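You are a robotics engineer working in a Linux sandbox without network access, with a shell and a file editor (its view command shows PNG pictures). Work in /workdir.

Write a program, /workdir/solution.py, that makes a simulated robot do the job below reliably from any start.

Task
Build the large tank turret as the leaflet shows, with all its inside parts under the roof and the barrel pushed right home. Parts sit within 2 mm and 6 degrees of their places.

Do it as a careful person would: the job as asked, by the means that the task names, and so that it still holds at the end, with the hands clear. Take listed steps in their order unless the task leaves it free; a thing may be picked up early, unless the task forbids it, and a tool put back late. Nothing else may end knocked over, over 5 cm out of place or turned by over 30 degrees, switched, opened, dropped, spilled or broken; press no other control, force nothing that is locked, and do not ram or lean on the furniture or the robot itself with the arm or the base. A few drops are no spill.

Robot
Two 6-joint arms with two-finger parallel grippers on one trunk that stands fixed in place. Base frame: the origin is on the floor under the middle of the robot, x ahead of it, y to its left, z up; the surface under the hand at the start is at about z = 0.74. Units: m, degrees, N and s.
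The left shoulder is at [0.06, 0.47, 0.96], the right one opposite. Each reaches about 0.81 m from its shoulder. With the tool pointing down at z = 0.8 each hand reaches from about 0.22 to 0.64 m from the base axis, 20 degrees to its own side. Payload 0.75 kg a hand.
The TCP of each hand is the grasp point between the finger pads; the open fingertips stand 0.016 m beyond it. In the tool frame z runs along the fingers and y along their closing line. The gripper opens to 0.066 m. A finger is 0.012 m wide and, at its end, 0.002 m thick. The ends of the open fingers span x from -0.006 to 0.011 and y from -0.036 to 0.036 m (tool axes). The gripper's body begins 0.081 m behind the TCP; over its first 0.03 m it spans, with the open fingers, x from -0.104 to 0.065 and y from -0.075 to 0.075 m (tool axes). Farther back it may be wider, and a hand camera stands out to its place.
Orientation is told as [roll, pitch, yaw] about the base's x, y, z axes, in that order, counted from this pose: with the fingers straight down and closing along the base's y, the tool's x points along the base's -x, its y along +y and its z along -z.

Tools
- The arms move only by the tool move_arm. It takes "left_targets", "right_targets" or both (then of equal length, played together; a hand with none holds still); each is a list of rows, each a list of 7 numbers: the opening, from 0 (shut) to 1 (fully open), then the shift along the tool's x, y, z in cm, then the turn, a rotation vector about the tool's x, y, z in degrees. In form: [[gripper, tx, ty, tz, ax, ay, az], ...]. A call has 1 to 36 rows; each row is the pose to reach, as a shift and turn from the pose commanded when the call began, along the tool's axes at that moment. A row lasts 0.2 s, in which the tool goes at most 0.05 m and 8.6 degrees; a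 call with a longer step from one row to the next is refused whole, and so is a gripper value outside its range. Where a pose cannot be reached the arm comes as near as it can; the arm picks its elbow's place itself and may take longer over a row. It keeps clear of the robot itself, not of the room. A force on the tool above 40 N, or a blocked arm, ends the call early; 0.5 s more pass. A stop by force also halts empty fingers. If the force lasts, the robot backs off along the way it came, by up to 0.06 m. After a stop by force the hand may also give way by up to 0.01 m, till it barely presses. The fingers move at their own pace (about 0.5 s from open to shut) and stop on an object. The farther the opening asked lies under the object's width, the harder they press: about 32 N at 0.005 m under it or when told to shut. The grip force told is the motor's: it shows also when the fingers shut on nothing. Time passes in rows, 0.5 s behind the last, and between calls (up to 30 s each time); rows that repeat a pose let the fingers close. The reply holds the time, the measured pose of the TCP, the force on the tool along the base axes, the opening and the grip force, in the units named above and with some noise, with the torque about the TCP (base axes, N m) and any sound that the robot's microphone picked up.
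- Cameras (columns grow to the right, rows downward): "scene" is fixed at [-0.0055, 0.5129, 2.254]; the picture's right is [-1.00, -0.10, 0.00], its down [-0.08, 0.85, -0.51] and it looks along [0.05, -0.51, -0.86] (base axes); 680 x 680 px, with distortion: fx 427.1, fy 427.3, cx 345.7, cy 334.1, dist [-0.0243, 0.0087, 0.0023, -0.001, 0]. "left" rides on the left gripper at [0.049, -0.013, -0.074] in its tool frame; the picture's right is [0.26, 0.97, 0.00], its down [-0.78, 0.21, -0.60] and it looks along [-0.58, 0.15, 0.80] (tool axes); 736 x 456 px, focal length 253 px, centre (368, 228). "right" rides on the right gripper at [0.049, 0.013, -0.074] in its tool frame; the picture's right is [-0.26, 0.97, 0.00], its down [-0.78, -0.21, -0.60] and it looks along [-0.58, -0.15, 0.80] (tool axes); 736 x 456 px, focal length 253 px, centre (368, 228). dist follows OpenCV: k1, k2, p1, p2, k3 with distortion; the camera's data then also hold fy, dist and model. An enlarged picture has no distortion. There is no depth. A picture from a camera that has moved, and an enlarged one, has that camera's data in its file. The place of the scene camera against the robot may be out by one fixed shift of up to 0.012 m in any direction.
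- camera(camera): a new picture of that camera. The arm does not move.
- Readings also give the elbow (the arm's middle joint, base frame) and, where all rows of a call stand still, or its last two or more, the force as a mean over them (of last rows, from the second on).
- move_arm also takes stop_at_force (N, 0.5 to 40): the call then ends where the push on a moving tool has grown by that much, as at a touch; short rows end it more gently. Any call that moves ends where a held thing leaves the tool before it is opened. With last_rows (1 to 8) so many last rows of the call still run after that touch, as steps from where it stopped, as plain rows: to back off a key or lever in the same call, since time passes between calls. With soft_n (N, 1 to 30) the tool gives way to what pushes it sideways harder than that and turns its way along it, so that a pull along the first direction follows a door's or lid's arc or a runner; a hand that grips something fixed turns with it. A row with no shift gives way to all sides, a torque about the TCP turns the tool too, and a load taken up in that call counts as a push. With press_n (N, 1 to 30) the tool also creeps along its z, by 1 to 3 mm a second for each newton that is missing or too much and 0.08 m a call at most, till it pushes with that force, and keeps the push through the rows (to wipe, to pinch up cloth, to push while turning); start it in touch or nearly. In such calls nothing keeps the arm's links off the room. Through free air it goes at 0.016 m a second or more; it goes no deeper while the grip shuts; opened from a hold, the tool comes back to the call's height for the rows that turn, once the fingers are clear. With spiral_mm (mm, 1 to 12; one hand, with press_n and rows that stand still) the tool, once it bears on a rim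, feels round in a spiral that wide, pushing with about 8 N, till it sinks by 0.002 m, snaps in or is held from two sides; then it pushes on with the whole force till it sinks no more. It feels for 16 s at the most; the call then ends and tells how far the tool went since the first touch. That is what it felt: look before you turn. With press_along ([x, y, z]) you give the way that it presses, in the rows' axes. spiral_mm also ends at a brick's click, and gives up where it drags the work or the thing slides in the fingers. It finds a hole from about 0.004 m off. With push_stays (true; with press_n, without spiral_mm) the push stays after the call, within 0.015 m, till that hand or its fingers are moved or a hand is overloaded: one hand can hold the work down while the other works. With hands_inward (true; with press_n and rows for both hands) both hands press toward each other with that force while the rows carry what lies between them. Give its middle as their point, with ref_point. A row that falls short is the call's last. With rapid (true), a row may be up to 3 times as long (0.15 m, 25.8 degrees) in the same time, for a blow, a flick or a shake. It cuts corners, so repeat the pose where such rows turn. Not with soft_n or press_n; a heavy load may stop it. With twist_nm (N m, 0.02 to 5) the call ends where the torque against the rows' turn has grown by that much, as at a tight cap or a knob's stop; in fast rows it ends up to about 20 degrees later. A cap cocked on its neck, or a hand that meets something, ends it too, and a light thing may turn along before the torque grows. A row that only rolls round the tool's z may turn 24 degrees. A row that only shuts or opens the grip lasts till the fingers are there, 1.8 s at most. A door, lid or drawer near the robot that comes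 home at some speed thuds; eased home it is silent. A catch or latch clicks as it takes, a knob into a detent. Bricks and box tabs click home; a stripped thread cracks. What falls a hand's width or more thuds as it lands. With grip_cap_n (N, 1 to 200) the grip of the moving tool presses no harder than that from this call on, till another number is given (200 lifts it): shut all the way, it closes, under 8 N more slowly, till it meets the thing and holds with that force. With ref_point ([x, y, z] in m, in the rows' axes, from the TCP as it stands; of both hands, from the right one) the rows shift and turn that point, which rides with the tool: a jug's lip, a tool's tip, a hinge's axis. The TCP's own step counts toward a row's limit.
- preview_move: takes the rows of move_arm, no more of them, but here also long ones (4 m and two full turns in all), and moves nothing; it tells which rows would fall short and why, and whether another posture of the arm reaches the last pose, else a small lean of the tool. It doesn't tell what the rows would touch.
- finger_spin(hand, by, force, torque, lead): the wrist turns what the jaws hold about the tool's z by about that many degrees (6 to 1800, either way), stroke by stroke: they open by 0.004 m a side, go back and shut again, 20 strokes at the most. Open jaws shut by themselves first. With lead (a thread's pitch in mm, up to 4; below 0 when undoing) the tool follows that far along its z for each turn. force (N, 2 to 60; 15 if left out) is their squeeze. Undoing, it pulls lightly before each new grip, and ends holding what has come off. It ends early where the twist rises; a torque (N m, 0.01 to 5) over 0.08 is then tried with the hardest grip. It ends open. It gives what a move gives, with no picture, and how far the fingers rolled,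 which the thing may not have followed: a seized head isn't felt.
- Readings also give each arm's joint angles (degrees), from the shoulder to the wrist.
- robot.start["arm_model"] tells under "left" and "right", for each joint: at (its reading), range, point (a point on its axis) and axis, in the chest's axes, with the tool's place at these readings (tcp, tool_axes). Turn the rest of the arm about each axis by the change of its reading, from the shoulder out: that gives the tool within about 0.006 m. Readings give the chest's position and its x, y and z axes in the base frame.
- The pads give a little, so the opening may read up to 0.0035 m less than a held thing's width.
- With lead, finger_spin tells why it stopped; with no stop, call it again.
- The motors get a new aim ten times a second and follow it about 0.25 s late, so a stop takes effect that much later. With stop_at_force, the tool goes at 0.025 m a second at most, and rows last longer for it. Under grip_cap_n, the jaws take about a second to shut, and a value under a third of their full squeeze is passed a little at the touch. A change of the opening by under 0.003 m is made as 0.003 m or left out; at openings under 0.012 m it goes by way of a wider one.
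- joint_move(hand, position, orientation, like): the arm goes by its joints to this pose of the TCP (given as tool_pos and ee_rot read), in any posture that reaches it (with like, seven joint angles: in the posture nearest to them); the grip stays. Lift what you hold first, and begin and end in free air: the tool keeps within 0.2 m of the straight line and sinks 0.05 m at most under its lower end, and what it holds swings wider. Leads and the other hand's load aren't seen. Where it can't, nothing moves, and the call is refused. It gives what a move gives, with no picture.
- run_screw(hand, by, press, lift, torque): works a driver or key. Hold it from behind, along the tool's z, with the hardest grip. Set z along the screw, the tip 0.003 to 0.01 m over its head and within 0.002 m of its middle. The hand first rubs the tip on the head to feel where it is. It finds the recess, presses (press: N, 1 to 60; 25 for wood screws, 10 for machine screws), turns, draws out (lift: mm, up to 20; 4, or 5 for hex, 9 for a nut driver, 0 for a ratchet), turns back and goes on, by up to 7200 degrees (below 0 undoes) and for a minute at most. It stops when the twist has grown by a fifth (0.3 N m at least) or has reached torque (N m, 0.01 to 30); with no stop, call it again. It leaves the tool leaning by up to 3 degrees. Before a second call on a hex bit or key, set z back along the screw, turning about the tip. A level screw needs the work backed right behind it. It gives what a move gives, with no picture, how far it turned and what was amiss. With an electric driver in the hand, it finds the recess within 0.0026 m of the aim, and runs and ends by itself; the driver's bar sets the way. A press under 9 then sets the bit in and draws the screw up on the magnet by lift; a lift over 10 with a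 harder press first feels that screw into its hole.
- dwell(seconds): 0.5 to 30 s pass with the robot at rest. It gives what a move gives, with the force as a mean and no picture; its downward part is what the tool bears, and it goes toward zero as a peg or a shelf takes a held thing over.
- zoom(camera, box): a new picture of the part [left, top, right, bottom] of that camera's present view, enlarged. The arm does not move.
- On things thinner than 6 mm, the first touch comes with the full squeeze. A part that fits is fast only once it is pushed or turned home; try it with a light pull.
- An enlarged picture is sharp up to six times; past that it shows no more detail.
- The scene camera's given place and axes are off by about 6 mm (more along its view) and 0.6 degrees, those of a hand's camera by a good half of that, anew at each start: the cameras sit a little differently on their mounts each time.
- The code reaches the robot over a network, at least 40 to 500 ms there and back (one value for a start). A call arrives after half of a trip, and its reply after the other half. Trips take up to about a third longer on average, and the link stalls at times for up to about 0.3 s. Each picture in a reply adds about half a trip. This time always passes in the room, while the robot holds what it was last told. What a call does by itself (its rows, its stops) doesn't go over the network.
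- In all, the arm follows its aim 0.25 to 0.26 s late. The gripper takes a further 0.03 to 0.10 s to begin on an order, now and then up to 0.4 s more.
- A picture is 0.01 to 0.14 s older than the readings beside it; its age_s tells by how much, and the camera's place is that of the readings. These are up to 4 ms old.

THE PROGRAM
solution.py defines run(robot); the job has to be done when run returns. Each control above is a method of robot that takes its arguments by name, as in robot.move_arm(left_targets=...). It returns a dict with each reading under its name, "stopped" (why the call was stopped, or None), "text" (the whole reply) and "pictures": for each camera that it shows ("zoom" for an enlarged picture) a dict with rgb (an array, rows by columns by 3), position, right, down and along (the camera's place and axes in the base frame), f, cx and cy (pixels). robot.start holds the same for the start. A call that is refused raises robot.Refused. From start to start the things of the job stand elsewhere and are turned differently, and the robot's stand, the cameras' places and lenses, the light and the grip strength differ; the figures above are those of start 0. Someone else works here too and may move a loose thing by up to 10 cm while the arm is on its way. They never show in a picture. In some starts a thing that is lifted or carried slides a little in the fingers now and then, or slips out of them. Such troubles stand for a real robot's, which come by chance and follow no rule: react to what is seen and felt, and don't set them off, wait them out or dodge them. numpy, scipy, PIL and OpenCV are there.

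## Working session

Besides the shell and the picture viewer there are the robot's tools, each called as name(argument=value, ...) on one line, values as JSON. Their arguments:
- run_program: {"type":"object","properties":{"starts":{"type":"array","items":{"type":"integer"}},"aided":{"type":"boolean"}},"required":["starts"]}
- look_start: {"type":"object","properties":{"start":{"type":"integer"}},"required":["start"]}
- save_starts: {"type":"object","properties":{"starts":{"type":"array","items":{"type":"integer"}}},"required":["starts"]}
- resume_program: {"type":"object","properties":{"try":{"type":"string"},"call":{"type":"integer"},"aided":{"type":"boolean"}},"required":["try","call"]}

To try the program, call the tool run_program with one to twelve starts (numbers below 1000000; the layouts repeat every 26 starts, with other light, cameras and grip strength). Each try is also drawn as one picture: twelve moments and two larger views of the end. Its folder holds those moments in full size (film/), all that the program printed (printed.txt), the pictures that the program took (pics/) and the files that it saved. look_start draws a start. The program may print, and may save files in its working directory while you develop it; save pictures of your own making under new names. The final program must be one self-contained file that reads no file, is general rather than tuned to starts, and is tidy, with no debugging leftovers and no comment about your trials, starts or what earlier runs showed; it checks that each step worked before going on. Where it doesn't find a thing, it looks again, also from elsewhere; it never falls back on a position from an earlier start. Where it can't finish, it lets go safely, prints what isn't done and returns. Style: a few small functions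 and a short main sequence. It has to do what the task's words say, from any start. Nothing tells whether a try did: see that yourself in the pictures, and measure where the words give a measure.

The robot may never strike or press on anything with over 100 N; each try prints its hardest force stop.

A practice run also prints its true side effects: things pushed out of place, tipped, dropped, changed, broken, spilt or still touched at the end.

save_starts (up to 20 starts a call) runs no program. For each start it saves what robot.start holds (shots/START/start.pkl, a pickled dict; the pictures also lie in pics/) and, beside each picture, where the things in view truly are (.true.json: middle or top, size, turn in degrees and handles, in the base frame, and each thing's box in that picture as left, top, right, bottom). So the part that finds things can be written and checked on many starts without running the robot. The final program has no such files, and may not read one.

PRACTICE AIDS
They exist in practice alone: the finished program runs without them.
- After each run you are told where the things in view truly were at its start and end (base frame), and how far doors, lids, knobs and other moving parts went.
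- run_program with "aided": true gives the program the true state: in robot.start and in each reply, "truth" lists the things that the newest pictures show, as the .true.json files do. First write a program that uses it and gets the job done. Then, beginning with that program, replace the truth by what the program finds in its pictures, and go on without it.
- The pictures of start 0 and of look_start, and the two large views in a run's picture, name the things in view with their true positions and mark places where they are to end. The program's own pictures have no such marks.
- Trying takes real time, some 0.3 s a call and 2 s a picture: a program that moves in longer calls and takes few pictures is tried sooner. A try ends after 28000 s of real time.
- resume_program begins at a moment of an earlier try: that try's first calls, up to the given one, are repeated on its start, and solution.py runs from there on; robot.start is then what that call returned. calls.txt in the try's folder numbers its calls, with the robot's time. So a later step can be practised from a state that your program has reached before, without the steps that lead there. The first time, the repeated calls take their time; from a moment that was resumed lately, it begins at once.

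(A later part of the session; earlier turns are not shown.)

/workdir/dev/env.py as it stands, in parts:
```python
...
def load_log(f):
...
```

```bash
cd /workdir; cat src/f_bench.py; cat dev/x_build.py dev/logger.py
```

```text
# ---------------------------------------------------------------- the work

# Poses of the left hand (mirrored for the right) that show the table: x, y, z, heading, lean, roll. The first is the parking pose.
SURVEY = [(260, 380, 970, 0, 0, 0), (400, 340, 970, 0, 12, 0), (480, 300, 970, -10, 26, 0), (460, 100, 970, 0, 25, 0),
          (290, 110, 970, -10, 0, 0), (400, 130, 900, -90, 5, -15), (400, 260, 900, 70, 0, 15)]
VARIANTS = [(0, 0, 0), (-15, 45, 20), (-25, -30, -20)]  # shifts and turns of these poses, for looking again
SEARCH_ORDER = ['roof', 'shell', 'barrel', 'cupola', 'wide hatch', 'mantlet', 'small hatch', 'breech', 'seat', 'rack', 'radio']
BACKING = hand(-92.5, 0, 26, 0, 20) @ shift(1.4, 0, -FINGERTIP)
TRIES = [(0, 0), (0, 0), (1.5, 0), (-1.5, 0), (0, 1.5), (0, -1.5)]  # where a part is offered to its place


def survey_poses(arm):
    return [hand(x, y * arm.sign, z, heading * arm.sign, lean, roll * arm.sign) for x, y, z, heading, lean, roll in SURVEY]


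def heading_of(part, T):
    R = T @ inv(part.rests[0])
    return np.degrees(np.arctan2(R[1, 0], R[0, 0]))


def backed(T, distance):
    """A tool pose drawn back upward, without sweeping the fingers sideways."""
    return shift(*distance * unit(Z - T[2, 1] * T[:3, 1])) @ T


class Bench:
    """Both arms at work in the scene."""

    def __init__(self, robot):
        self.arms, self.parts = [Arm(robot, side) for side in ('left', 'right')], kit()
        self.turret, self.reserved = self.parts[0], []
        self.scene = self.busy = self.last_grip = None
        self.last_seen, self.rounds = np.eye(4), 0

    def fly(self, arm, T):
        """Takes a hand, and its load, over all that is known to stand on the way."""
        if self.scene is None:
            return arm.travel(T)
        chart, points = self.scene.chart(arm.load), hand_points(arm.opening)
        if arm.load:
            points = np.r_[points, apply(arm.held, arm.load.points)]

        def lifts(way):
            swept = apply_each(way, points)
            return np.maximum(chart.lift(swept, 14) + 15, self.scene.board[2, 3] + 45 - swept[..., 2].min(1))

        arm.travel(T, lifts)

    def park(self, arm):
        self.fly(arm, survey_poses(arm)[0])

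    def use(self, arm):
        """Opens a hand for work, and parks the other one."""
        if self.busy not in (arm, None):
            self.park(self.busy)
        self.busy = arm
        arm.set_grip(FULL_OPEN)

    def survey(self):
        """Pictures of the whole table, taken from other places each time."""
        pictures, (ahead, aside, swing) = [], VARIANTS[self.rounds % len(VARIANTS)]
        self.rounds += 1
        for arm in self.arms:
            self.use(arm)
            for T in survey_poses(arm):
                self.fly(arm, shift(ahead, aside * arm.sign) @ T @ turn(Z, swing * arm.sign))
                pictures.append(arm.look())
        return pictures

    def begin(self):
        for arm in self.arms:
            arm.jump(survey_poses(arm)[0])
        pictures = self.survey()
        self.scene = Scene(calibrate(self.arms, pictures), self.parts)
        self.search(pictures)

    def close_look(self, point, size):
        arm = min(self.arms, key=lambda a: norm(point - a.shoulder) - 30 * (a is self.busy))
        self.use(arm)
        self.fly(arm, arm.viewpoint(point))
        return arm.look(point, size)

    def search(self, pictures):
        """Finds the parts whose place is not known: picks likely spots in the pictures and looks at each from near."""
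        for part in sorted(self.scene.parts, key=lambda p: SEARCH_ORDER.index(p.name)):
            tried = []
            while part.pose is None and len(tried) < 4:
                spot, heading = self.scene.likeliest(part, pictures, tried)
                views = [self.close_look(spot, part.mesh.radius + 25)] + pictures
                rivals = {p.name: p for p in self.scene.parts if p.pose is None and abs(p.mesh.radius - part.mesh.radius) < 20
                          and (GREEN in p.colours) == (GREEN in part.colours)}
                found = {p: self.scene.identify(p, views, spot, heading) for p in rivals.values()}
                winner = max(found, key=lambda p: found[p][1])
                note('search', part=part.name, spot=spot, heading=heading, best=winner.name, T=found[winner][0], score=found[winner][1])
                if found[winner][1] > .22:
                    winner.pose = found[winner][0]
                else:
                    tried.append(spot)

    def pick(self, arm, part, k):
        """Looks at a part from just above and takes it with grip k, unless it lies otherwise than was planned for."""
        grip, width, planned = part.grips[k], part.widths[k], part.pose
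        self.use(arm)
        self.fly(arm, backed(planned @ grip, 48))
        middle = apply(planned, part.mesh.middle)
        picture = arm.look(middle, part.mesh.radius + 20)
        T, score = self.scene.refit(part, planned, [picture])
        if score < .3:
            T, score = best([(T, score), self.scene.identify(part, [picture], middle, heading_of(part, planned))])
        if part.mesh is CUPOLA:
            T = turned_to_slots(T, picture)
        note('pick', part=part.name, was=part.pose, T=T, score=score, grip=grip)
        part.pose = T if score > .22 else None
        if part.pose is None:
            raise Trouble(f'the {part.name} is no longer where it was')
        chart = self.scene.chart(part)
        if gap(planned, T, 20) > (3 if np.isinf(awkwardness(arm, part, T[None], chart)[0, k]) else 12):
            return False
        openings = width + np.arange(16, SLACK - 1, -1)
        free = chart.lift(apply(T @ grip, hand_points(openings)), 2) < 0
        arm.set_grip(openings[np.argmax(free | (openings == openings[-1]))])
        for distance in (14, 0):
            arm.glide(backed(T @ grip, distance), 6, learn=distance > 0)
            arm.settle(backed(T @ grip, distance), 1)
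        arm.set_grip(0)
        miss = inv(T @ grip) @ arm.tool
        note('gripped', opening=arm.opening, width=width, miss=miss)
        if not -4.5 < arm.opening - width < 3:
            raise Trouble(f'the fingers did not close on the {part.name}')
        arm.load, arm.held = part, inv(grip @ motion(np.r_[rotation_vector(miss) * Y, miss[:3, 3] * (X + Z)]))
        return True

    def sight(self, arm):
        """Takes a picture to see how the load sits in the hand."""
        part, picture = arm.load, arm.look()
        others = [(p.mesh, p.pose) for p in self.scene.near(picture.tool @ arm.held, part)]
        (T, score), (slid, better) = (fit(part.mesh, picture.tool @ arm.held, [picture], freedom, reaches, others)
                                      for freedom, reaches in ((HELD, (2.5, 1.5, 1)), (SLID, (7, 4, 2, 1))))
        if better > 1.2 * score:
            T, score = slid, better
        note('sight', part=part.name, was=picture.tool @ arm.held, T=T, score=score, opening=arm.opening)
        if score < .1:
            raise Trouble(f'the {part.name} has slipped')
        arm.held = inv(picture.tool) @ T
        return picture

    def watch(self, picture, others=()):
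        """Follows the turret, which stands loose on the board; returns whether the picture shows it."""
        turret = self.turret
        start = self.scene.grounded(turret, turret.laid_flat(turret.pose))
        T, score = fit(turret.mesh, start, [picture], STANDING, (5, 2.5, 1.2), others, 1200)
        if score < .35:
            moved, _ = best(slide(turret.mesh, start @ turn(Z, a), picture, lattice(24, 2), 1.5, others, 600) for a in range(-12, 13, 2))
            T, score = best([(T, score), fit(turret.mesh, moved, [picture], STANDING, (5, 2.5, 1.2), others, 1200)])
        note('watch', was=turret.pose, T=T, score=score)
        if score > .27:
            turret.pose = self.last_seen = T
        return score > .27

    def need_turret(self, picture, others=()):
        if not self.watch(picture, others):
            self.turret.pose = None
            raise Trouble('the turret is no longer where it was')
        return True

    def sight_both(self, arm):
        """Sees how the load sits in the hand and where the turret stands, unless the roof hides it."""
        picture = self.sight(arm)
        if arm.load.mesh is not ROOF:
            self.need_turret(picture, [(arm.load.mesh, picture.tool @ arm.held)])

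    def release(self, arm):
        arm.load.pose, arm.load = arm.tool @ arm.held, None
        arm.set_grip(arm.opening + SLACK + 2.5)
        arm.glide(backed(arm.tool, 12), 3, learn=False)
        arm.glide(backed(arm.tool, 40))

    def put_down(self, arm, T, look=True):
        self.fly(arm, shift(z=12) @ T @ inv(arm.held))
        if look:
            self.sight(arm)
        arm.glide(shift(z=4) @ T @ inv(arm.held), 4)
        arm.settle(shift(z=4) @ T @ inv(arm.held), 1)
        arm.work_in(T @ inv(arm.held))
        self.release(arm)

    def fetch(self, part, goals, fitters):
        """Moves a part by stopovers till a hand holds it in a grip that suits a goal; returns that arm and goal."""
        for _ in range(10):
            arm, k, T, final = plan(self.scene, self.arms, part, goals, fitters, self.reserved)
            self.last_grip = part, k
            if self.pick(arm, part, k):
                if final:
                    return arm, T
                self.put_down(arm, T)
        raise Trouble(f'the {part.name} does not come to lie well')

    def aim(self, arm, place, back):
        """The tool's pose with its load that far short of a place in the turret."""
        return self.turret.pose @ place @ shift(z=back) @ inv(arm.held)

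    def insert(self, arm, place):
        """Brings the load over its place by sight and works it home."""
        part = arm.load
        high = max(part.sink + 12, 60 - place[2, 3])
        self.fly(arm, self.aim(arm, place, high))
        self.sight_both(arm)
        arm.settle(self.aim(arm, place, high), 1)
        for offset in TRIES:
            offered = place @ shift(*offset)
            arm.glide(self.aim(arm, offered, part.sink + 3), 5)
            self.sight_both(arm)
            arm.settle(self.aim(arm, offered, part.sink + 2), .6, arm.held[:3, 3])
            short = arm.work_in(self.aim(arm, offered, 0), min(2, 70 / part.mesh.radius))
            note('insert', part=part.name, short=short)
            if short < 2.2:
                return self.release(arm)
        raise Trouble(f'the {part.name} does not go in')

    def back_up(self, arm):
        """Sets the fingertips of a hand against the turret's rear wall."""
        arm.set_grip(22)
        self.fly(arm, self.turret.pose @ shift(-8, 0, 45) @ BACKING)
        self.watch(arm.look())
        arm.glide(self.turret.pose @ shift(-6) @ BACKING, 6)
        arm.glide(self.turret.pose @ BACKING, 2)
        arm.settle(self.turret.pose @ BACKING, 1)

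    def depth(self, arm, place):
        """How far the load still stands out of its place."""
        return (inv(self.turret.pose @ place) @ arm.tool @ arm.held)[2, 3]

    def shove(self, arm, other, place):
        """Pushes the barrel in till the other hand gives way, then eases off; returns how far it stays short."""
        rest, way = other.tool, -self.turret.pose[:3, 0]
        back, given = min(self.depth(arm, place), arm.load.sink), 0
        while self.depth(arm, place) + given - back < 13 and back > -25:
            back -= 4
            T = shift(z=-1.5 * (back < 5)) @ self.aim(arm, place, back)  # a little low, to keep the mantlet down
            arm.glide(T, 2, learn=False)
            if self.depth(arm, place) + given - back > 3:
                arm.wiggle(T, .7)
            other.read(arm.reply)
            given = (other.tool - rest)[:3, 3] @ way
            note('shove', back=back, given=given, short=self.depth(arm, place) + given, off=(arm.tool - T)[:3, 3])
        self.turret.pose = shift(*given * way) @ self.turret.pose
        short = self.depth(arm, place)
        arm.glide(arm.tool, learn=False)
        return short

    def push_home(self, arm, place):
        """Slides the barrel into the mantlet, against the left hand."""
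        left, sink = self.arms[0], arm.load.sink
        if not self.in_bore(arm):
            self.fly(arm, self.aim(arm, place, sink + 15))
        for offset in TRIES:
            offered = place @ shift(*offset)
            self.back_up(left)
            self.sight_both(arm)
            if not self.in_bore(arm):
                arm.glide(self.aim(arm, offered, sink + 5), 3)
                self.sight_both(arm)
                arm.settle(self.aim(arm, offered, sink + 2), .7, apply(arm.held, -sink * Z), self.turret.pose[:3, 0])
            short = self.shove(arm, left, offered)
            left.glide(self.turret.pose @ shift(-8) @ BACKING, 3, learn=False)
            self.park(left)
            if short < 4:
                return self.release(arm)
            if not self.in_bore(arm):
                arm.glide(self.aim(arm, place, sink + 15), 3, learn=False)
        raise Trouble('the barrel does not go in')

    def in_bore(self, arm):
        """Whether a hand holds the barrel with its spigot in the mantlet."""
        return arm.load.mesh is BARREL and gap(arm.tool @ arm.held, self.last_seen @ BORE @ shift(z=5), 0) < 15

    def check(self, arm, part, place):
        """Looks whether a part sits in its place, if need be from a second side."""
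        arm.set_grip(FULL_OPEN)
        turret = self.turret
        for first in (True, False):
            picture = arm.look() if first else self.close_look(apply(turret.pose, place[:3, 3] / 2), 110)
            if (self.watch if first else self.need_turret)(picture, [(part.mesh, part.pose)]):
                goal = turret.pose @ place
                T, score = fit(part.mesh, goal, [picture], SEATED, (4, 2, 1.2), [(turret.mesh, turret.pose)])
                drift = picture.drift(part.mesh, goal, T, 30 if part.mesh is BARREL else np.inf)
                note('check', part=part.name, was=goal, T=T, score=score, drift=drift)
                if score > .18 and drift < 2.2 and (part.turns > 2 or abs(rotation_vector(inv(goal) @ T)[2]) < 5):
                    return
        T, score = best([(T, score), self.scene.refit(part, part.pose, [picture])])
        part.pose = T if score > .24 else None
        raise Trouble(f'the {part.name} is not in its place')

    def build_in(self, part):
        if part.mesh is ROOF:
            self.need_turret(self.close_look(self.turret.pose[:3, 3], 110))
        goals = self.turret.pose @ part.places
        arm, T = self.fetch(part, goals, self.arms[1:] if part.mesh is BARREL else self.arms[:1])
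        place = inv(self.turret.pose) @ T
        (self.push_home if part.mesh is BARREL else self.insert)(arm, place)
        self.check(arm, part, place)
        self.turret.mesh = self.turret.mesh.joined(part.mesh, place)
        self.scene.parts.remove(part)

    def set_up_shell(self, shell):
        """Takes the shell out of its cradle, to where the hands reach into it."""
        site = choose_site(self.scene, self.arms)
        self.reserved = [(SITE, site)]
        for part in in_the_way(self.scene, self.arms, site):
            self.put_down(*self.fetch(part, None, self.arms))
        self.put_down(*self.fetch(shell, site[None], self.arms))

    def let_go(self):
        """Puts back what a hand still holds, and parks both arms."""
        for arm in self.arms:
            if arm.load:
                arm.set_grip(0)
                if arm.opening < 2:
                    arm.load.pose, arm.load = None, None
                elif self.in_bore(arm):
                    self.release(arm)
            if arm.grip == 0 and not arm.load:
                arm.set_grip(arm.opening + SLACK)
            self.park(arm)
            arm.jump(survey_poses(arm)[0])
            if arm.load:
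                self.put_down(arm, arm.load.pose, look=False)
                self.park(arm)
        self.busy = None

    def find_lost(self):
        """Searches for the parts whose place is not known; returns whether all are found."""
        for attempt in range(5):
            lost = [part.name for part in self.scene.parts if part.pose is None]
            if not lost:
                return True
            print('not found:', *lost)
            if attempt < 4:
                self.search(self.survey())

    def persist(self, step, part):
        """Does a step with a part; after trouble, lets go, finds what is lost and tries again."""
        for attempt in range(8):
            try:
                if attempt:
                    self.let_go()
                if not self.find_lost():
                    break
                return step(part)
            except Trouble as trouble:
                print(f'{part.name}: {trouble}')
                note('trouble', text=str(trouble))
                if attempt and self.last_grip:
                    self.last_grip[0].shun(self.last_grip[1])
        raise Trouble(f'gave up on the {part.name}')


def run(robot):
    bench = restore(robot) if 'restore' in globals() else Bench(Spy(robot))
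    try:
        if not bench.scene:
            bench.begin()
            checkpoint(bench, 'shell')
        if not bench.reserved:
            bench.persist(bench.set_up_shell, bench.turret)
        for part in bench.scene.parts[1:]:
            note('part', part=part.name, call=bench.arms[0].robot.calls); checkpoint(bench, part.name)
            bench.persist(bench.build_in, part)
        bench.let_go()
    except Trouble as trouble:
        print(trouble)
        bench.let_go()
    finally:
        save(bench, robot)
    print([p.name for p in bench.scene.parts[1:]], round(time.process_time()))


import pickle, time
np.set_printoptions(legacy='1.25', suppress=True, precision=1, linewidth=200)
LOG = []


def note(what, **k):
    LOG.append((what, copy.deepcopy(k)))


class Spy:
    "passes calls on, and keeps pictures, readings and truth"
    def __init__(s, robot): s.robot, s.start, s.Refused, s.calls = robot, robot.start, robot.Refused, 0
    def __getattr__(s, name):
        def call(**k):
            r = getattr(s.robot, name)(**k); s.calls += 1
            if name in ('move_arm', 'joint_move'):
                extra = [l for l in r['text'].split('\n') if not l.startswith(('time_s', 'left_', 'right_', 'chest'))]
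                if extra or r['stopped']: note('said', call=s.calls, text=extra, stopped=r['stopped'])
            if 'truth' in r and r.get('pictures'): LOG.append(('truth', r['truth']))
            return r
        return call


_init = Picture.__init__
def _logged(self, arm, data):
    _init(self, arm, data); self.index = sum(e[0] == 'picture' for e in LOG)
    d = dict(data); d['rgb'] = cv2.imencode('.png', data['rgb'])[1]
    LOG.append(('picture', dict(side=arm.side, data=d, reply={k: v for k, v in arm.reply.items() if k not in ('pictures', 'truth', 'arm_model')}, call=getattr(arm.robot, 'calls', 0))))
Picture.__init__ = _logged


def save(bench, robot):
    cal = bench.scene and (bench.scene.board, [(a.offsets, a.mount, a.balance, None) for a in bench.arms])
    pickle.dump(dict(start=robot.start, log=LOG, cal=cal), open('log.pkl', 'wb'))


def checkpoint(bench, name):
    arms = [{k: v for k, v in vars(a).items() if k not in ('robot', 'reply', 'load')} for a in bench.arms]
    note('state', name=name, call=bench.arms[0].robot.calls, arms=arms, board=bench.scene.board, busy=bench.arms.index(bench.busy) if bench.busy else 0,
         poses=[p.pose for p in bench.parts], loose=[p in bench.scene.parts for p in bench.parts], site=bench.reserved[0][1] if bench.reserved else None)


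_follow = Arm.follow
def _logged_follow(self, path, learn=True):
    before, sag, play = self.joints, self.sag.copy(), self.play.copy()
    _follow(self, path, learn)
    note('follow', side=self.side, before=before, aim=np.array(path[-1]), after=self.joints, sag=sag, play=play, n=len(path), learn=learn)
Arm.follow = _logged_follow


_send = Arm.send
def _logged_send(self, rows):
    _send(self, rows)
    note('sent', side=self.side, command=self.inverse(self.command) + self.offsets, joints=self.joints, sag=self.sag * self.strain(self.joints), opening=self.opening,
         wrench=self.reply[self.side + '_wrist_force'] + self.reply[self.side + '_ft_torque'], time=self.reply['time_s'])
Arm.send = _logged_send
```

```bash
cd /workdir/dev; cat events.py; cat multi.py; cat view.py; cat t_cup.py; cat t_check.py; cat env.py; cat judge.py
```

```text
"one line per part and all that was unusual"
from env import *
K={p.name:p for p in kit()}
def d(k,m=np.zeros(3)): return norm(apply(k['T'],m)-apply(k['was'],m)),norm(rotation_vector(k['T']@inv(k['was'])))
for f in sys.argv[1:]:
    L=pickle.load(open(f+'/log.pkl','rb')); i=-1; out=f.split('/')[-1]+':'; 
    for w,k in L['log']:
        if w=='picture': i+=1
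        elif w=='part': out+=f"\n  {k['part']}@{k['call']}:"
        elif w=='site': out+=f" site{k['cost']:.0f}"
        elif w=='search' and k['score']<.3: out+=f" search#{i}({k['part']}>{k['best']} {k['score']:.2f})"
        elif w in('pick','sight','check'):
            a,b=d(k,K[k['part']].mesh.middle); b*=K[k['part']].turns<10
            if w=='pick': out+=' P' if k['part'] in out.split('\n')[-1][:14] else ' P('+k['part']+')'
            if w=='check' and 'drift' in k: a=k['drift']; b=0
            if a>(1.5 if w=='check' else 4) or b>(3 if w=='check' else 6) or k['score']<(.22 if w=='sight' else .27): out+=f" {w}#{i}[{a:.1f}mm {b:.0f}deg s{k['score']:.2f}]"
        elif w=='watch':
            a,b=d(k)
            if (a>3 or k['score']<.3) and k['score']>0: out+=f" watch#{i}[{a:.0f}mm s{k['score']:.2f}]"
        elif w=='wiggle': out+='w'
        elif w=='insert': out+=f" I{k['short']:.1f} "
        elif w=='shove': out+=f" {k['short']:.0f}/{k['given']:.0f}"
        elif w=='trouble': out+=f" !!#{i} {k['text'][:75]}!!"
    print(out)
"multi.py half run:idx,idx ... : one sheet from several runs"
import sys,os,subprocess,numpy as np
from PIL import Image
ims=[]; px=int(os.environ.get('PX',480))
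for a in sys.argv[2:]:
    r,idx=a.split(':'); idx=idx.split(',')
    subprocess.run([sys.executable,'view.py','../runs/'+r.replace('_','_start'),sys.argv[1],*idx]); im=np.array(Image.open('../pics/sheet.png')); cols=im.shape[1]//px
    ims+=[im[k//cols*px:(k//cols+1)*px,k%cols*px:(k%cols+1)*px] for k in range(len(idx))]
cols=min(1500//px,len(ims)); ims+=[0*ims[0]]*(-len(ims)%cols)
Image.fromarray(np.vstack([np.hstack(ims[k:k+cols]) for k in range(0,len(ims),cols)])).save('../pics/sheet.png')
"view.py run size index... : crops round the noted part, with the noted fits"
from env import *
K={p.name:p for p in kit()}
f=sys.argv[1]; half=float(sys.argv[2]); arms,pics,notes,B=load_log(f); ims=[]
def crop(p,items,centre,half,px=int(os.environ.get("PX",480))):
    c=p.project(centre); r=half*p.scale(centre); s=px/(2*r); M=np.array([[s,0,px/2-s*(c[0]-.5)-.5],[0,s,px/2-s*(c[1]-.5)-.5]])
    im=cv2.warpAffine((255*(p.rgb/255)**.65).astype('u1'),M,(px,px),flags=cv2.INTER_CUBIC)
    for j,(mesh,T) in enumerate(items):
        P=p.contour(mesh,T,int(os.environ.get("N",900)) if mesh.radius>60 else 300,[o for k,o in enumerate(items) if k!=j])[0]
        for u,v in ((p.project(P)-c)*s+px/2):
            if 0<=u<px and 0<=v<px: cv2.circle(im,(int(u),int(v)),1,[(255,0,255),(255,255,0)][j%2],-1)
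    return im
for i in map(int,sys.argv[3:]):
    items=[]; turret=SHELL; c=None
    for what,k,j in notes:
        if what=='check' and j<i: turret=turret.joined(K[k['part']].mesh,inv(last)@k['was'])
        if what=='watch': last=k['T']
        if j!=i: continue
        if what=='watch': items.append((turret,k['T']))
        if what in('pick','sight','check','search'):
            m=K[k.get('best',k['part'])].mesh; items.insert(0,(m,k['T'])); c=apply(k['T'],m.middle*(0 if m is BARREL and what!='pick' else 1))
    if c is None: c=apply(pics[i].tool,np.array([0,0,30.]))
    ims.append(crop(pics[i],items,c,half)); cv2.putText(ims[-1],str(i),(5,20),0,.7,(255,0,0),2)
tile(ims,min(1500//len(ims[0]),len(ims)))
from env import *
part=[p for p in kit() if p.name=='cupola'][0]; ims=[]
def slot_turn(picture, T):
    a = np.radians(np.arange(0, 360, 2))
    rings = apply(T, np.array([np.c_[23 * np.cos(a), 23 * np.sin(a), 0 * a + z] for z in (6, 10, 14)]))
    uv = picture.project(rings)
    low, middle, high = sample(picture.colours(1), uv)[..., 2]
    facing = (unit(picture.camera[:3, 3] - rings[1]) * unit(rings[1] - apply(T, 10 * Z))).sum(1)
    wave = (np.maximum(np.minimum(low, high) - middle, 0) * np.maximum(facing - .1, 0) * sample(picture.clear, uv[1]) * np.exp(6j * a)).sum()
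    return np.degrees(np.angle(wave)) / 6, abs(wave)
for f in sys.argv[1:]:
    arms,pics,notes,B=load_log(f); out=''
    for w,k,i in notes:
        if w in('search','pick','sight') and k.get('best',k['part'])=='cupola' and k['score']>.2:
            t=[x for n,x in pics[i].truth or [] if n=='cupola']
            if not t: continue
            e=lambda T:(np.degrees(np.arctan2(T[1,0],T[0,0]))-t[0]['yaw']+30)%60-30
            a,s=slot_turn(pics[i],k['T'])
            out+=f" {w}#{i} {e(k['T']):.0f}>{e(k['T']@turn(Z,a)):.0f}({s:.2f})"
    print(f[-7:],out)
"redo the checks of logged runs"
from env import *
import collections
K={p.name:p for p in kit()}; D=collections.defaultdict(list)
for f in sys.argv[1:]:
    arms,pics,notes,B=load_log(f); turret=SHELL; done=False
    for j,(w,k,i) in enumerate(notes):
        if w=='watch': last=k['T']
        if w=='trouble' and 'barrel' in k['text']: break
        if w=='check':
            part=K[k['part']]; p=pics[i]; goal=k['was']
            W,ws=fit(turret,last,[p],STANDING,(2.5,1.2),[(part.mesh,goal)],1200); goal=W@inv(last)@goal
            T,s=fit(part.mesh,goal,[p],SEATED,(4,2,1.2),[(turret,W)]); T0,s0=fit(part.mesh,goal,[p],[.3,.3,.3,.15,.15,.15],(2,1.2),[(turret,W)])
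            d=T[:3,3]-goal[:3,3]; ray=unit(goal[:3,3]-p.camera[:3,3]); r=rotation_vector(inv(goal)@T)
            D[part.name].append(f"{p.drift(part.mesh,goal,T,30 if part.mesh is BARREL else 99):.1f}/{p.drift(part.mesh,goal,shift(z=5)@goal,30 if part.mesh is BARREL else 99):.1f}")
            nxt=[w for w,k,_ in notes[j+1:] if w in('part','trouble','check')]
            if not nxt or nxt[0]=='part': turret=turret.joined(part.mesh,inv(W)@goal)
            p.blurred={}
for n in D: print(n,*D[n])
import sys,os,pickle,glob,time,json; sys.path.insert(0,'/workdir/dev')
for f in sorted(glob.glob('/workdir/src/*.py')): exec(compile(open(f).read(),f,'exec'))
from PIL import Image
from layouts import SHORT
np.set_printoptions(suppress=True,precision=2,linewidth=200)
class R_: pass
def load_survey(f):
    L=pickle.load(open(f,'rb')); r=R_(); r.start=L['start']; arms=[Arm(r,s) for s in ('left','right')]; pics=[]; T={}
    for s,reply,v in L['views']:
        a=arms[s=='right']; a.read(reply); pics.append(Picture(a,v['pictures'][s]))
        t=v['truth']
        for x in t['things'] if isinstance(t,dict) else t: T[SHORT.get(x['name'],x['name']),tuple(x['centre'])]=x
    return arms,pics,[(k[0],x) for k,x in T.items()]
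def plan_view(p,B,xr=(260,-220),yr=(500,-500),res=1,z=0):
    P=np.stack([*np.meshgrid(np.arange(xr[0],xr[1],-res),np.arange(yr[0],yr[1],-res),indexing='ij')],-1); P=apply(B,np.dstack([P,0*P[...,0]+z]))
    uv=p.project(P); return sample(p.rgb,uv), sample(p.clear,uv)*unit(p.camera[:3,3]-P)[...,2]
def overlay(p,items,scale=1,crop=None,gamma=.7):
    im=cv2.resize((255*(p.rgb/255)**gamma).astype('u1'),None,fx=scale,fy=scale,interpolation=cv2.INTER_AREA if scale<1 else cv2.INTER_CUBIC)
    for mesh,T,*o in items:
        P=p.contour(mesh,T,500,*o)[0]
        for u,v in (p.project(P)*scale).astype(int): im[v,u]=(255,0,255)
    return im
def tile(ims,cols,out='/workdir/pics/sheet.png'):
    ims=list(ims)
    while len(ims)%cols: ims.append(0*ims[0])
    Image.fromarray(np.vstack([np.hstack(ims[k:k+cols]) for k in range(0,len(ims),cols)])).save(out)
def calibrated(f):
    arms,pics,T=load_survey(f); B,cal=pickle.load(open('/workdir/dev/cal.pkl','rb'))[f]
    for a,c in zip(arms,cal): a.offsets,a.mount,a.balance=c
    for p in pics: p.locate()
    return arms,pics,T,B
NAME={'small':'small hatch','wide':'wide hatch'}
def truth_pose(part,x):
    "pose from the truth, for upright parts"
    R=turn(Z,x['yaw'])@(part.rests[0] if part.name=='barrel' or (part.name=='mantlet' and x['tilt']>8) else np.eye(4))
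    return shift(*np.array(x['centre'])*1000)@R@shift(*-part.mesh.middle)
def load_log(f):
    "arms, pictures, notes, truths of a logged run"
    L=pickle.load(open(f if f.endswith('.pkl') else f+'/log.pkl','rb')); r=R_(); r.start=L['start']; arms=[Arm(r,s) for s in ('left','right')]
    B=None
    if L.get('cal'):
        B=L['cal'][0]
        for a,c in zip(arms,L['cal'][1]): a.offsets,a.mount,a.balance,a.told_mount=c
    pics=[]; notes=[]; truth=None
    for what,k in L['log']:
        if what=='picture':
            a=arms[k['side']=='right']; a.read(k['reply']); d=dict(k['data']); d['rgb']=cv2.imdecode(d['rgb'],1); p=Picture(a,d); p.truth=truth; p.call=k['call']; pics.append(p)
            if 'mount' in k and len(pics)>14: a.offsets,a.mount=k['offsets'],k['mount']; p.locate()
        elif what=='truth': truth=[(NAME.get(SHORT.get(x['name']),SHORT.get(x['name'],x['name'])),x) for x in (k['things'] if isinstance(k,dict) else k)]
        else: notes.append((what,k,len(pics)-1))
    return arms,pics,notes,B
def all_truth(pics):
    T={}
    for p in pics:
        for n,x in p.truth or []:
            if 'centre' in x: T[n,tuple(x['centre'])]=x
    return [(k[0],x) for k,x in T.items()]
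NOTES=[]
def note(what,**k): NOTES.append((what,k))
def truth_scene(n):
    "scene from the saved truth of a layout (tilts guessed)"
    from layouts import things
    r=R_(); r.start=pickle.load(open(f'/workdir/shots/{n}/start.pkl','rb')); arms=[Arm(r,s) for s in ('left','right')]
    T={}
    for cam in ('scene','left','right'):
        for x in json.load(open(f'/workdir/shots/{n}/pics/000_{cam}.true.json'))['things']:
            if 'centre' in x: k=SHORT.get(x['name'],x['name']); T[NAME.get(k,k),tuple(x['centre'])]=x
    T=[(k[0],x) for k,x in T.items()]
    b=[x for k,x in T if k=='board'][0]; parts=kit(); S=Scene(shift(1000*b['centre'][0],1000*b['centre'][1],748)@turn(Z,b['yaw']+90),parts)
    for k,x in T:
        for p in parts:
            if p.name==k and p.pose is None:
                rest=p.rests[0 if k=='barrel' else 2 if x['tilt']>120 else 1 if x['tilt']>60 else 0]
                p.pose=S.lying(p,1000*np.array(x['centre']),turn(Z,x['yaw'])@rest); break
    return arms,S
"true offsets of the parts from their places, from the last truth that shows each with the shell"
from env import *
K=kit()
for f in sys.argv[1:]:
    L=pickle.load(open(f+'/log.pkl','rb')); last={}
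    for w,k in L['log']:
        if w!='truth': continue
        T=[(NAME.get(SHORT.get(x['name']),SHORT.get(x['name'],x['name'])),x) for x in (k['things'] if isinstance(k,dict) else k) if 'centre' in x]
        s=[x for n,x in T if n=='shell']
        if not s: continue
        S=shift(*1000*np.array(s[0]['centre']))@turn(Z,s[0]['yaw'])@shift(-5.0,0,-25)
        for j,p in enumerate(K[1:]):
            c=[(apply(inv(S),1000*np.array(x['centre']))-apply(p.places[0],p.mesh.middle),x) for n,x in T if n==p.name]
            if c:
                d,x=min(c,key=lambda t:norm(t[0]))
                if norm(d)<15 or p.name!='seat': last[j]=(d,(x['yaw']-s[0]['yaw']+180/p.turns)%(360/p.turns)-180/p.turns,x['tilt'])
    out=[]
    for j,p in enumerate(K[1:]):
        if j not in last: out.append(p.name+' unseen'); continue
        d,yaw,tilt=last[j]
        if p.name=='barrel': d=d+[0,0,5.5]; tilt=0; d[1]/=2
        bad=np.abs(d).max()>1.9 or (p.turns<7 and abs(yaw)>3) or tilt>2
        out.append(f"{p.name[:5]} {d.round(0).astype(int)} y{yaw*(p.turns<7):.0f} t{tilt}".replace('  ',' ').replace('[ ','[') if bad or os.environ.get('ALL') else '.')
    print(f.split('/')[-1],*out)
```

```bash
cd /workdir/dev; python3 events.py ../runs/033_start3 ../runs/033_start0 2>&1 | cut -c1-220 | head -150
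```

```text
033_start3: search#24(rack>rack 0.25) site3 P(rack) P(shell)
  rack@120: P I0.1 
  radio@150: P P watch#37[3mm s0.52] I-0.2 
  seat@198: P pick#40[21.8mm 0deg s0.21] !!#40 the seat is no longer where it was!! P Pw I1.0 
  seat@289: P pick#62[23.4mm 0deg s0.05] !!#62 the seat is no longer where it was!! !!#77 there is no way to take the seat!! !!#77 there is no way to take the seat!! !!#77 there is no way to take the seat!! !!#77 there i
033_start0: site10 P(radio) P(seat) P(breech) P(shell) sight#33[7.6mm 6deg s0.44]
  rack@163: P sight#35[1.5mm 9deg s0.38]www I5.8  watch#37[4mm s0.45]www I5.8  watch#38[4mm s0.46]wwww I5.7  watch#39[4mm s0.45]www I5.8  watch#40[4mm s0.44]www I5.6  watch#41[4mm s0.44]www I5.8  !!#41 the rack does not 
  radio@293: Pw I0.3 
  seat@323: P Pww I-0.3 
  seat@381: Pw I0.2 
  breech@409: Pw I-0.0 
  mantlet@440: P Pw I0.3 
  roof@497: P I0.2 
  small hatch@528: P Pwww I1.3 
  cupola@582: P P I-0.7 
  wide hatch@633: P P I0.0 
  barrel@681: P 21/-0 16/0 14/0 9/0 6/0 2/0 2/4 2/7 2/11 2/14 watch#97[3mm s0.43]
```

```bash
cd /workdir/dev; python3 multi.py 60 033_0:34,35,36,37,41,42,43,44,45; cat ../runs/033_start0/printed.txt | head -20
```

```text
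rack: the rack does not go in
[] 112
```

View /workdir/pics/sheet.png

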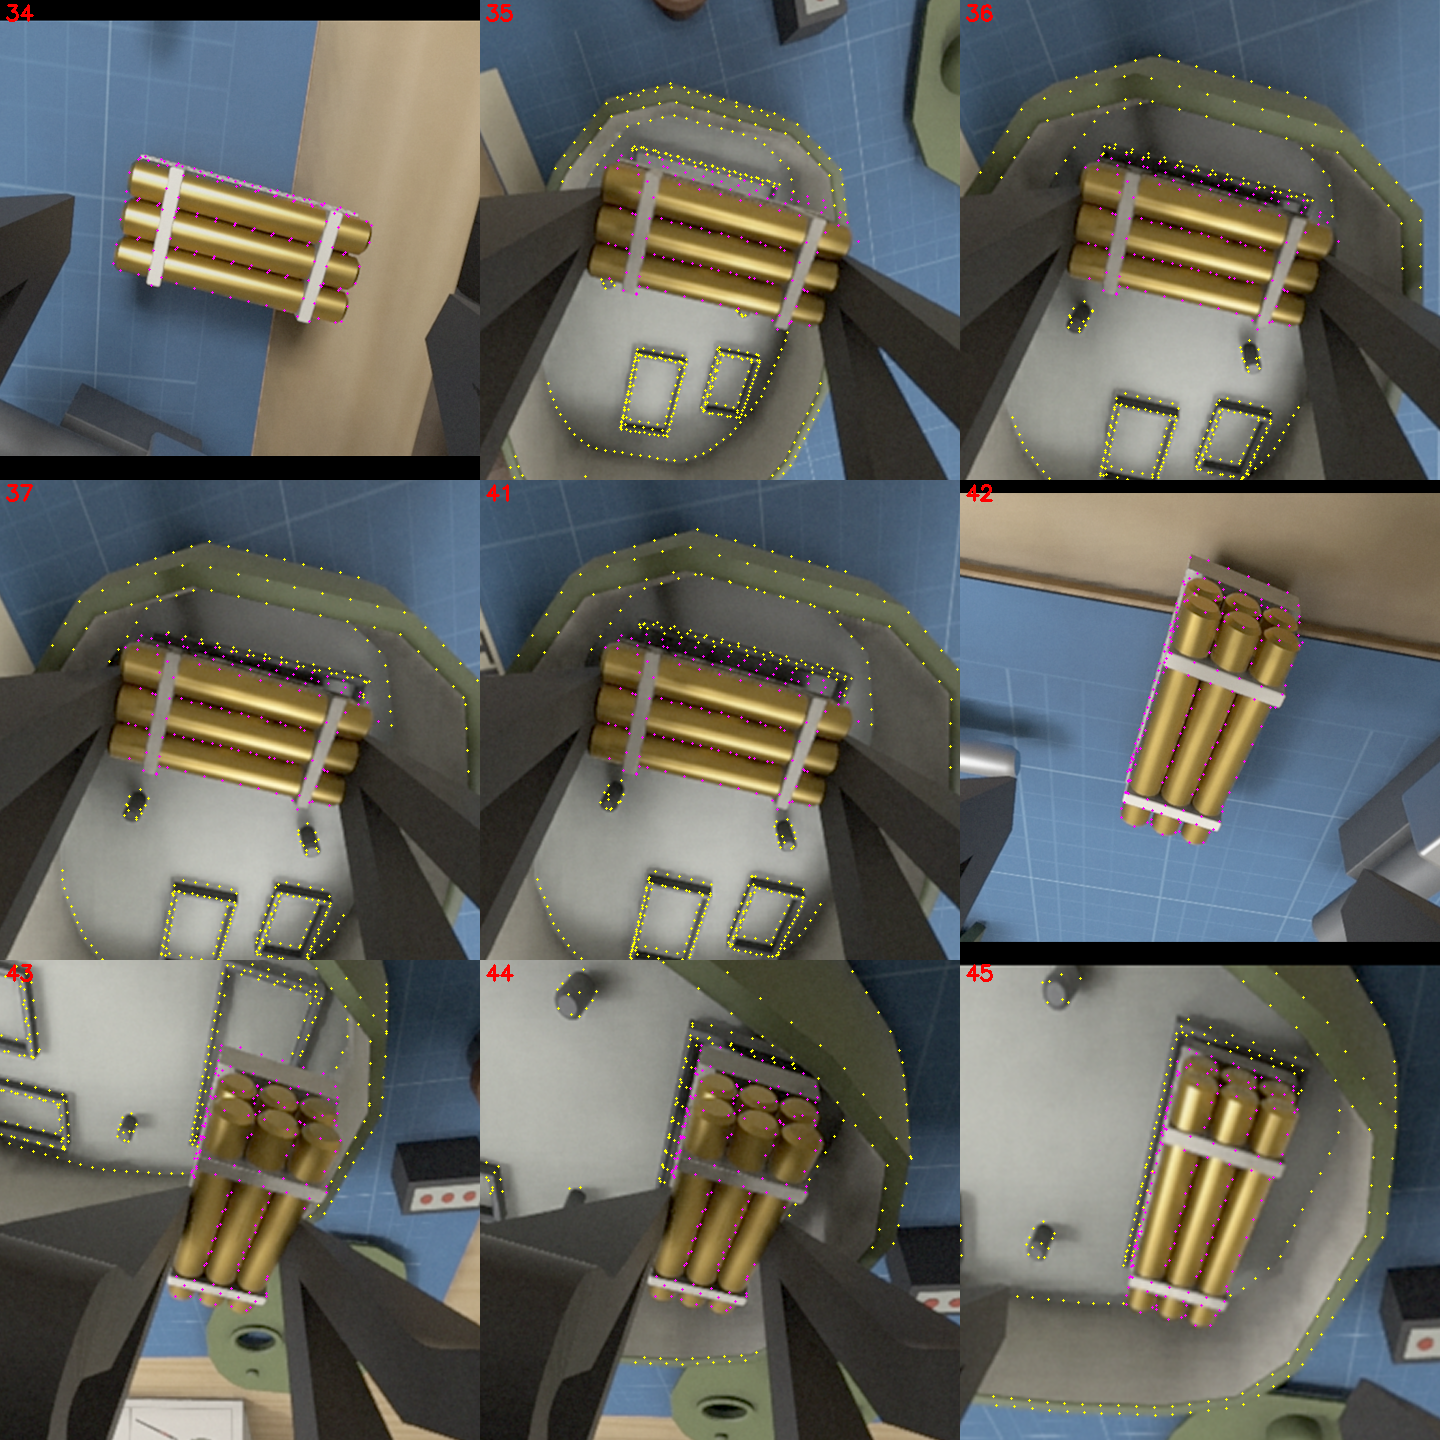

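```bash
cd /workdir/dev; python3 multi.py 70 033_3:39,40,55,56,57,61,62,77; python3 - <<'E'
from env import *
arms,pics,notes,B=load_log('../runs/033_start3')
print(B)
for w,k,i in notes:
    if w in('search','pick') and 'seat' in k['part']: print(w,i,k['T'][:3,3],k['T'][:3,2],round(k['score'],2), [ (np.array(x['centre'])*1000,x['tilt']) for n,x in pics[i].truth or [] if n=='seat'])
    if w=='plan': print(w,i,k)
    if w=='site': print(k)
E
```

```text
[[  1.    -0.01   0.   491.9 ]
 [  0.01   1.     0.     4.66]
 [  0.     0.     1.   748.51]
 [  0.     0.     0.     1.  ]]
search 22 [446.59  96.49 748.83] [-0.  0.  1.] 0.43 [(array([441.,  91., 761.]), 0), (array([435.,  47., 761.]), 0)]
search 23 [441.    52.47 748.79] [-0.  0.  1.] 0.46 [(array([441.,  91., 761.]), 0), (array([435.,  47., 761.]), 0)]
plan 25 {'part': 'rack', 'total': np.float64(1.3135282235449763)}
{'cost': np.float64(3.0)}
plan 25 {'part': 'rack', 'total': np.float64(1.3135282235449763)}
plan 27 {'part': 'shell', 'total': np.float64(2.672618361721884)}
plan 29 {'part': 'rack', 'total': np.float64(4.0689105615109415)}
plan 33 {'part': 'radio', 'total': np.float64(9.648651935866148)}
plan 35 {'part': 'radio', 'total': np.float64(2.0280682490799524)}
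plan 39 {'part': 'seat', 'total': np.float64(1.5363074458634198)}
pick 40 [408.24  49.97 760.64] [0.87 0.49 0.07] 0.21 [(array([404.,  45., 759.]), 90)]
search 55 [420.75  56.49 760.59] [-0.87 -0.48 -0.04] 0.38 [(array([404.,  45., 759.]), 90)]
plan 55 {'part': 'seat', 'total': np.float64(14.37673091236915)}
pick 56 [421.02  55.65 759.48] [-0.88 -0.48  0.  ] 0.61 [(array([404.,  45., 759.]), 90)]
plan 57 {'part': 'seat', 'total': np.float64(7.37002832357266)}
pick 58 [437.52  -5.29 756.37] [-0.98  0.    0.19] 0.55 [(array([415., -10., 758.]), 79)]
plan 61 {'part': 'seat', 'total': np.float64(1.2774317357924645)}
pick 62 [415.44 109.   755.28] [0.97 0.11 0.21] 0.05 [(array([420., 199., 765.]), 0)]
search 77 [321.56 118.86 752.72] [-0.8   0.59 -0.03] 0.43 [(array([306., 122., 751.]), 90), (array([420., 199., 765.]), 0)]
plan 77 {'part': 'seat', 'total': np.float64(inf)}
plan 77 {'part': 'seat', 'total': np.float64(inf)}
plan 77 {'part': 'seat', 'total': np.float64(inf)}
plan 77 {'part': 'seat', 'total': np.float64(inf)}
plan 77 {'part': 'seat', 'total': np.float64(inf)}
plan 77 {'part': 'seat', 'total': np.float64(inf)}
plan 77 {'part': 'seat', 'total': np.float64(inf)}
```

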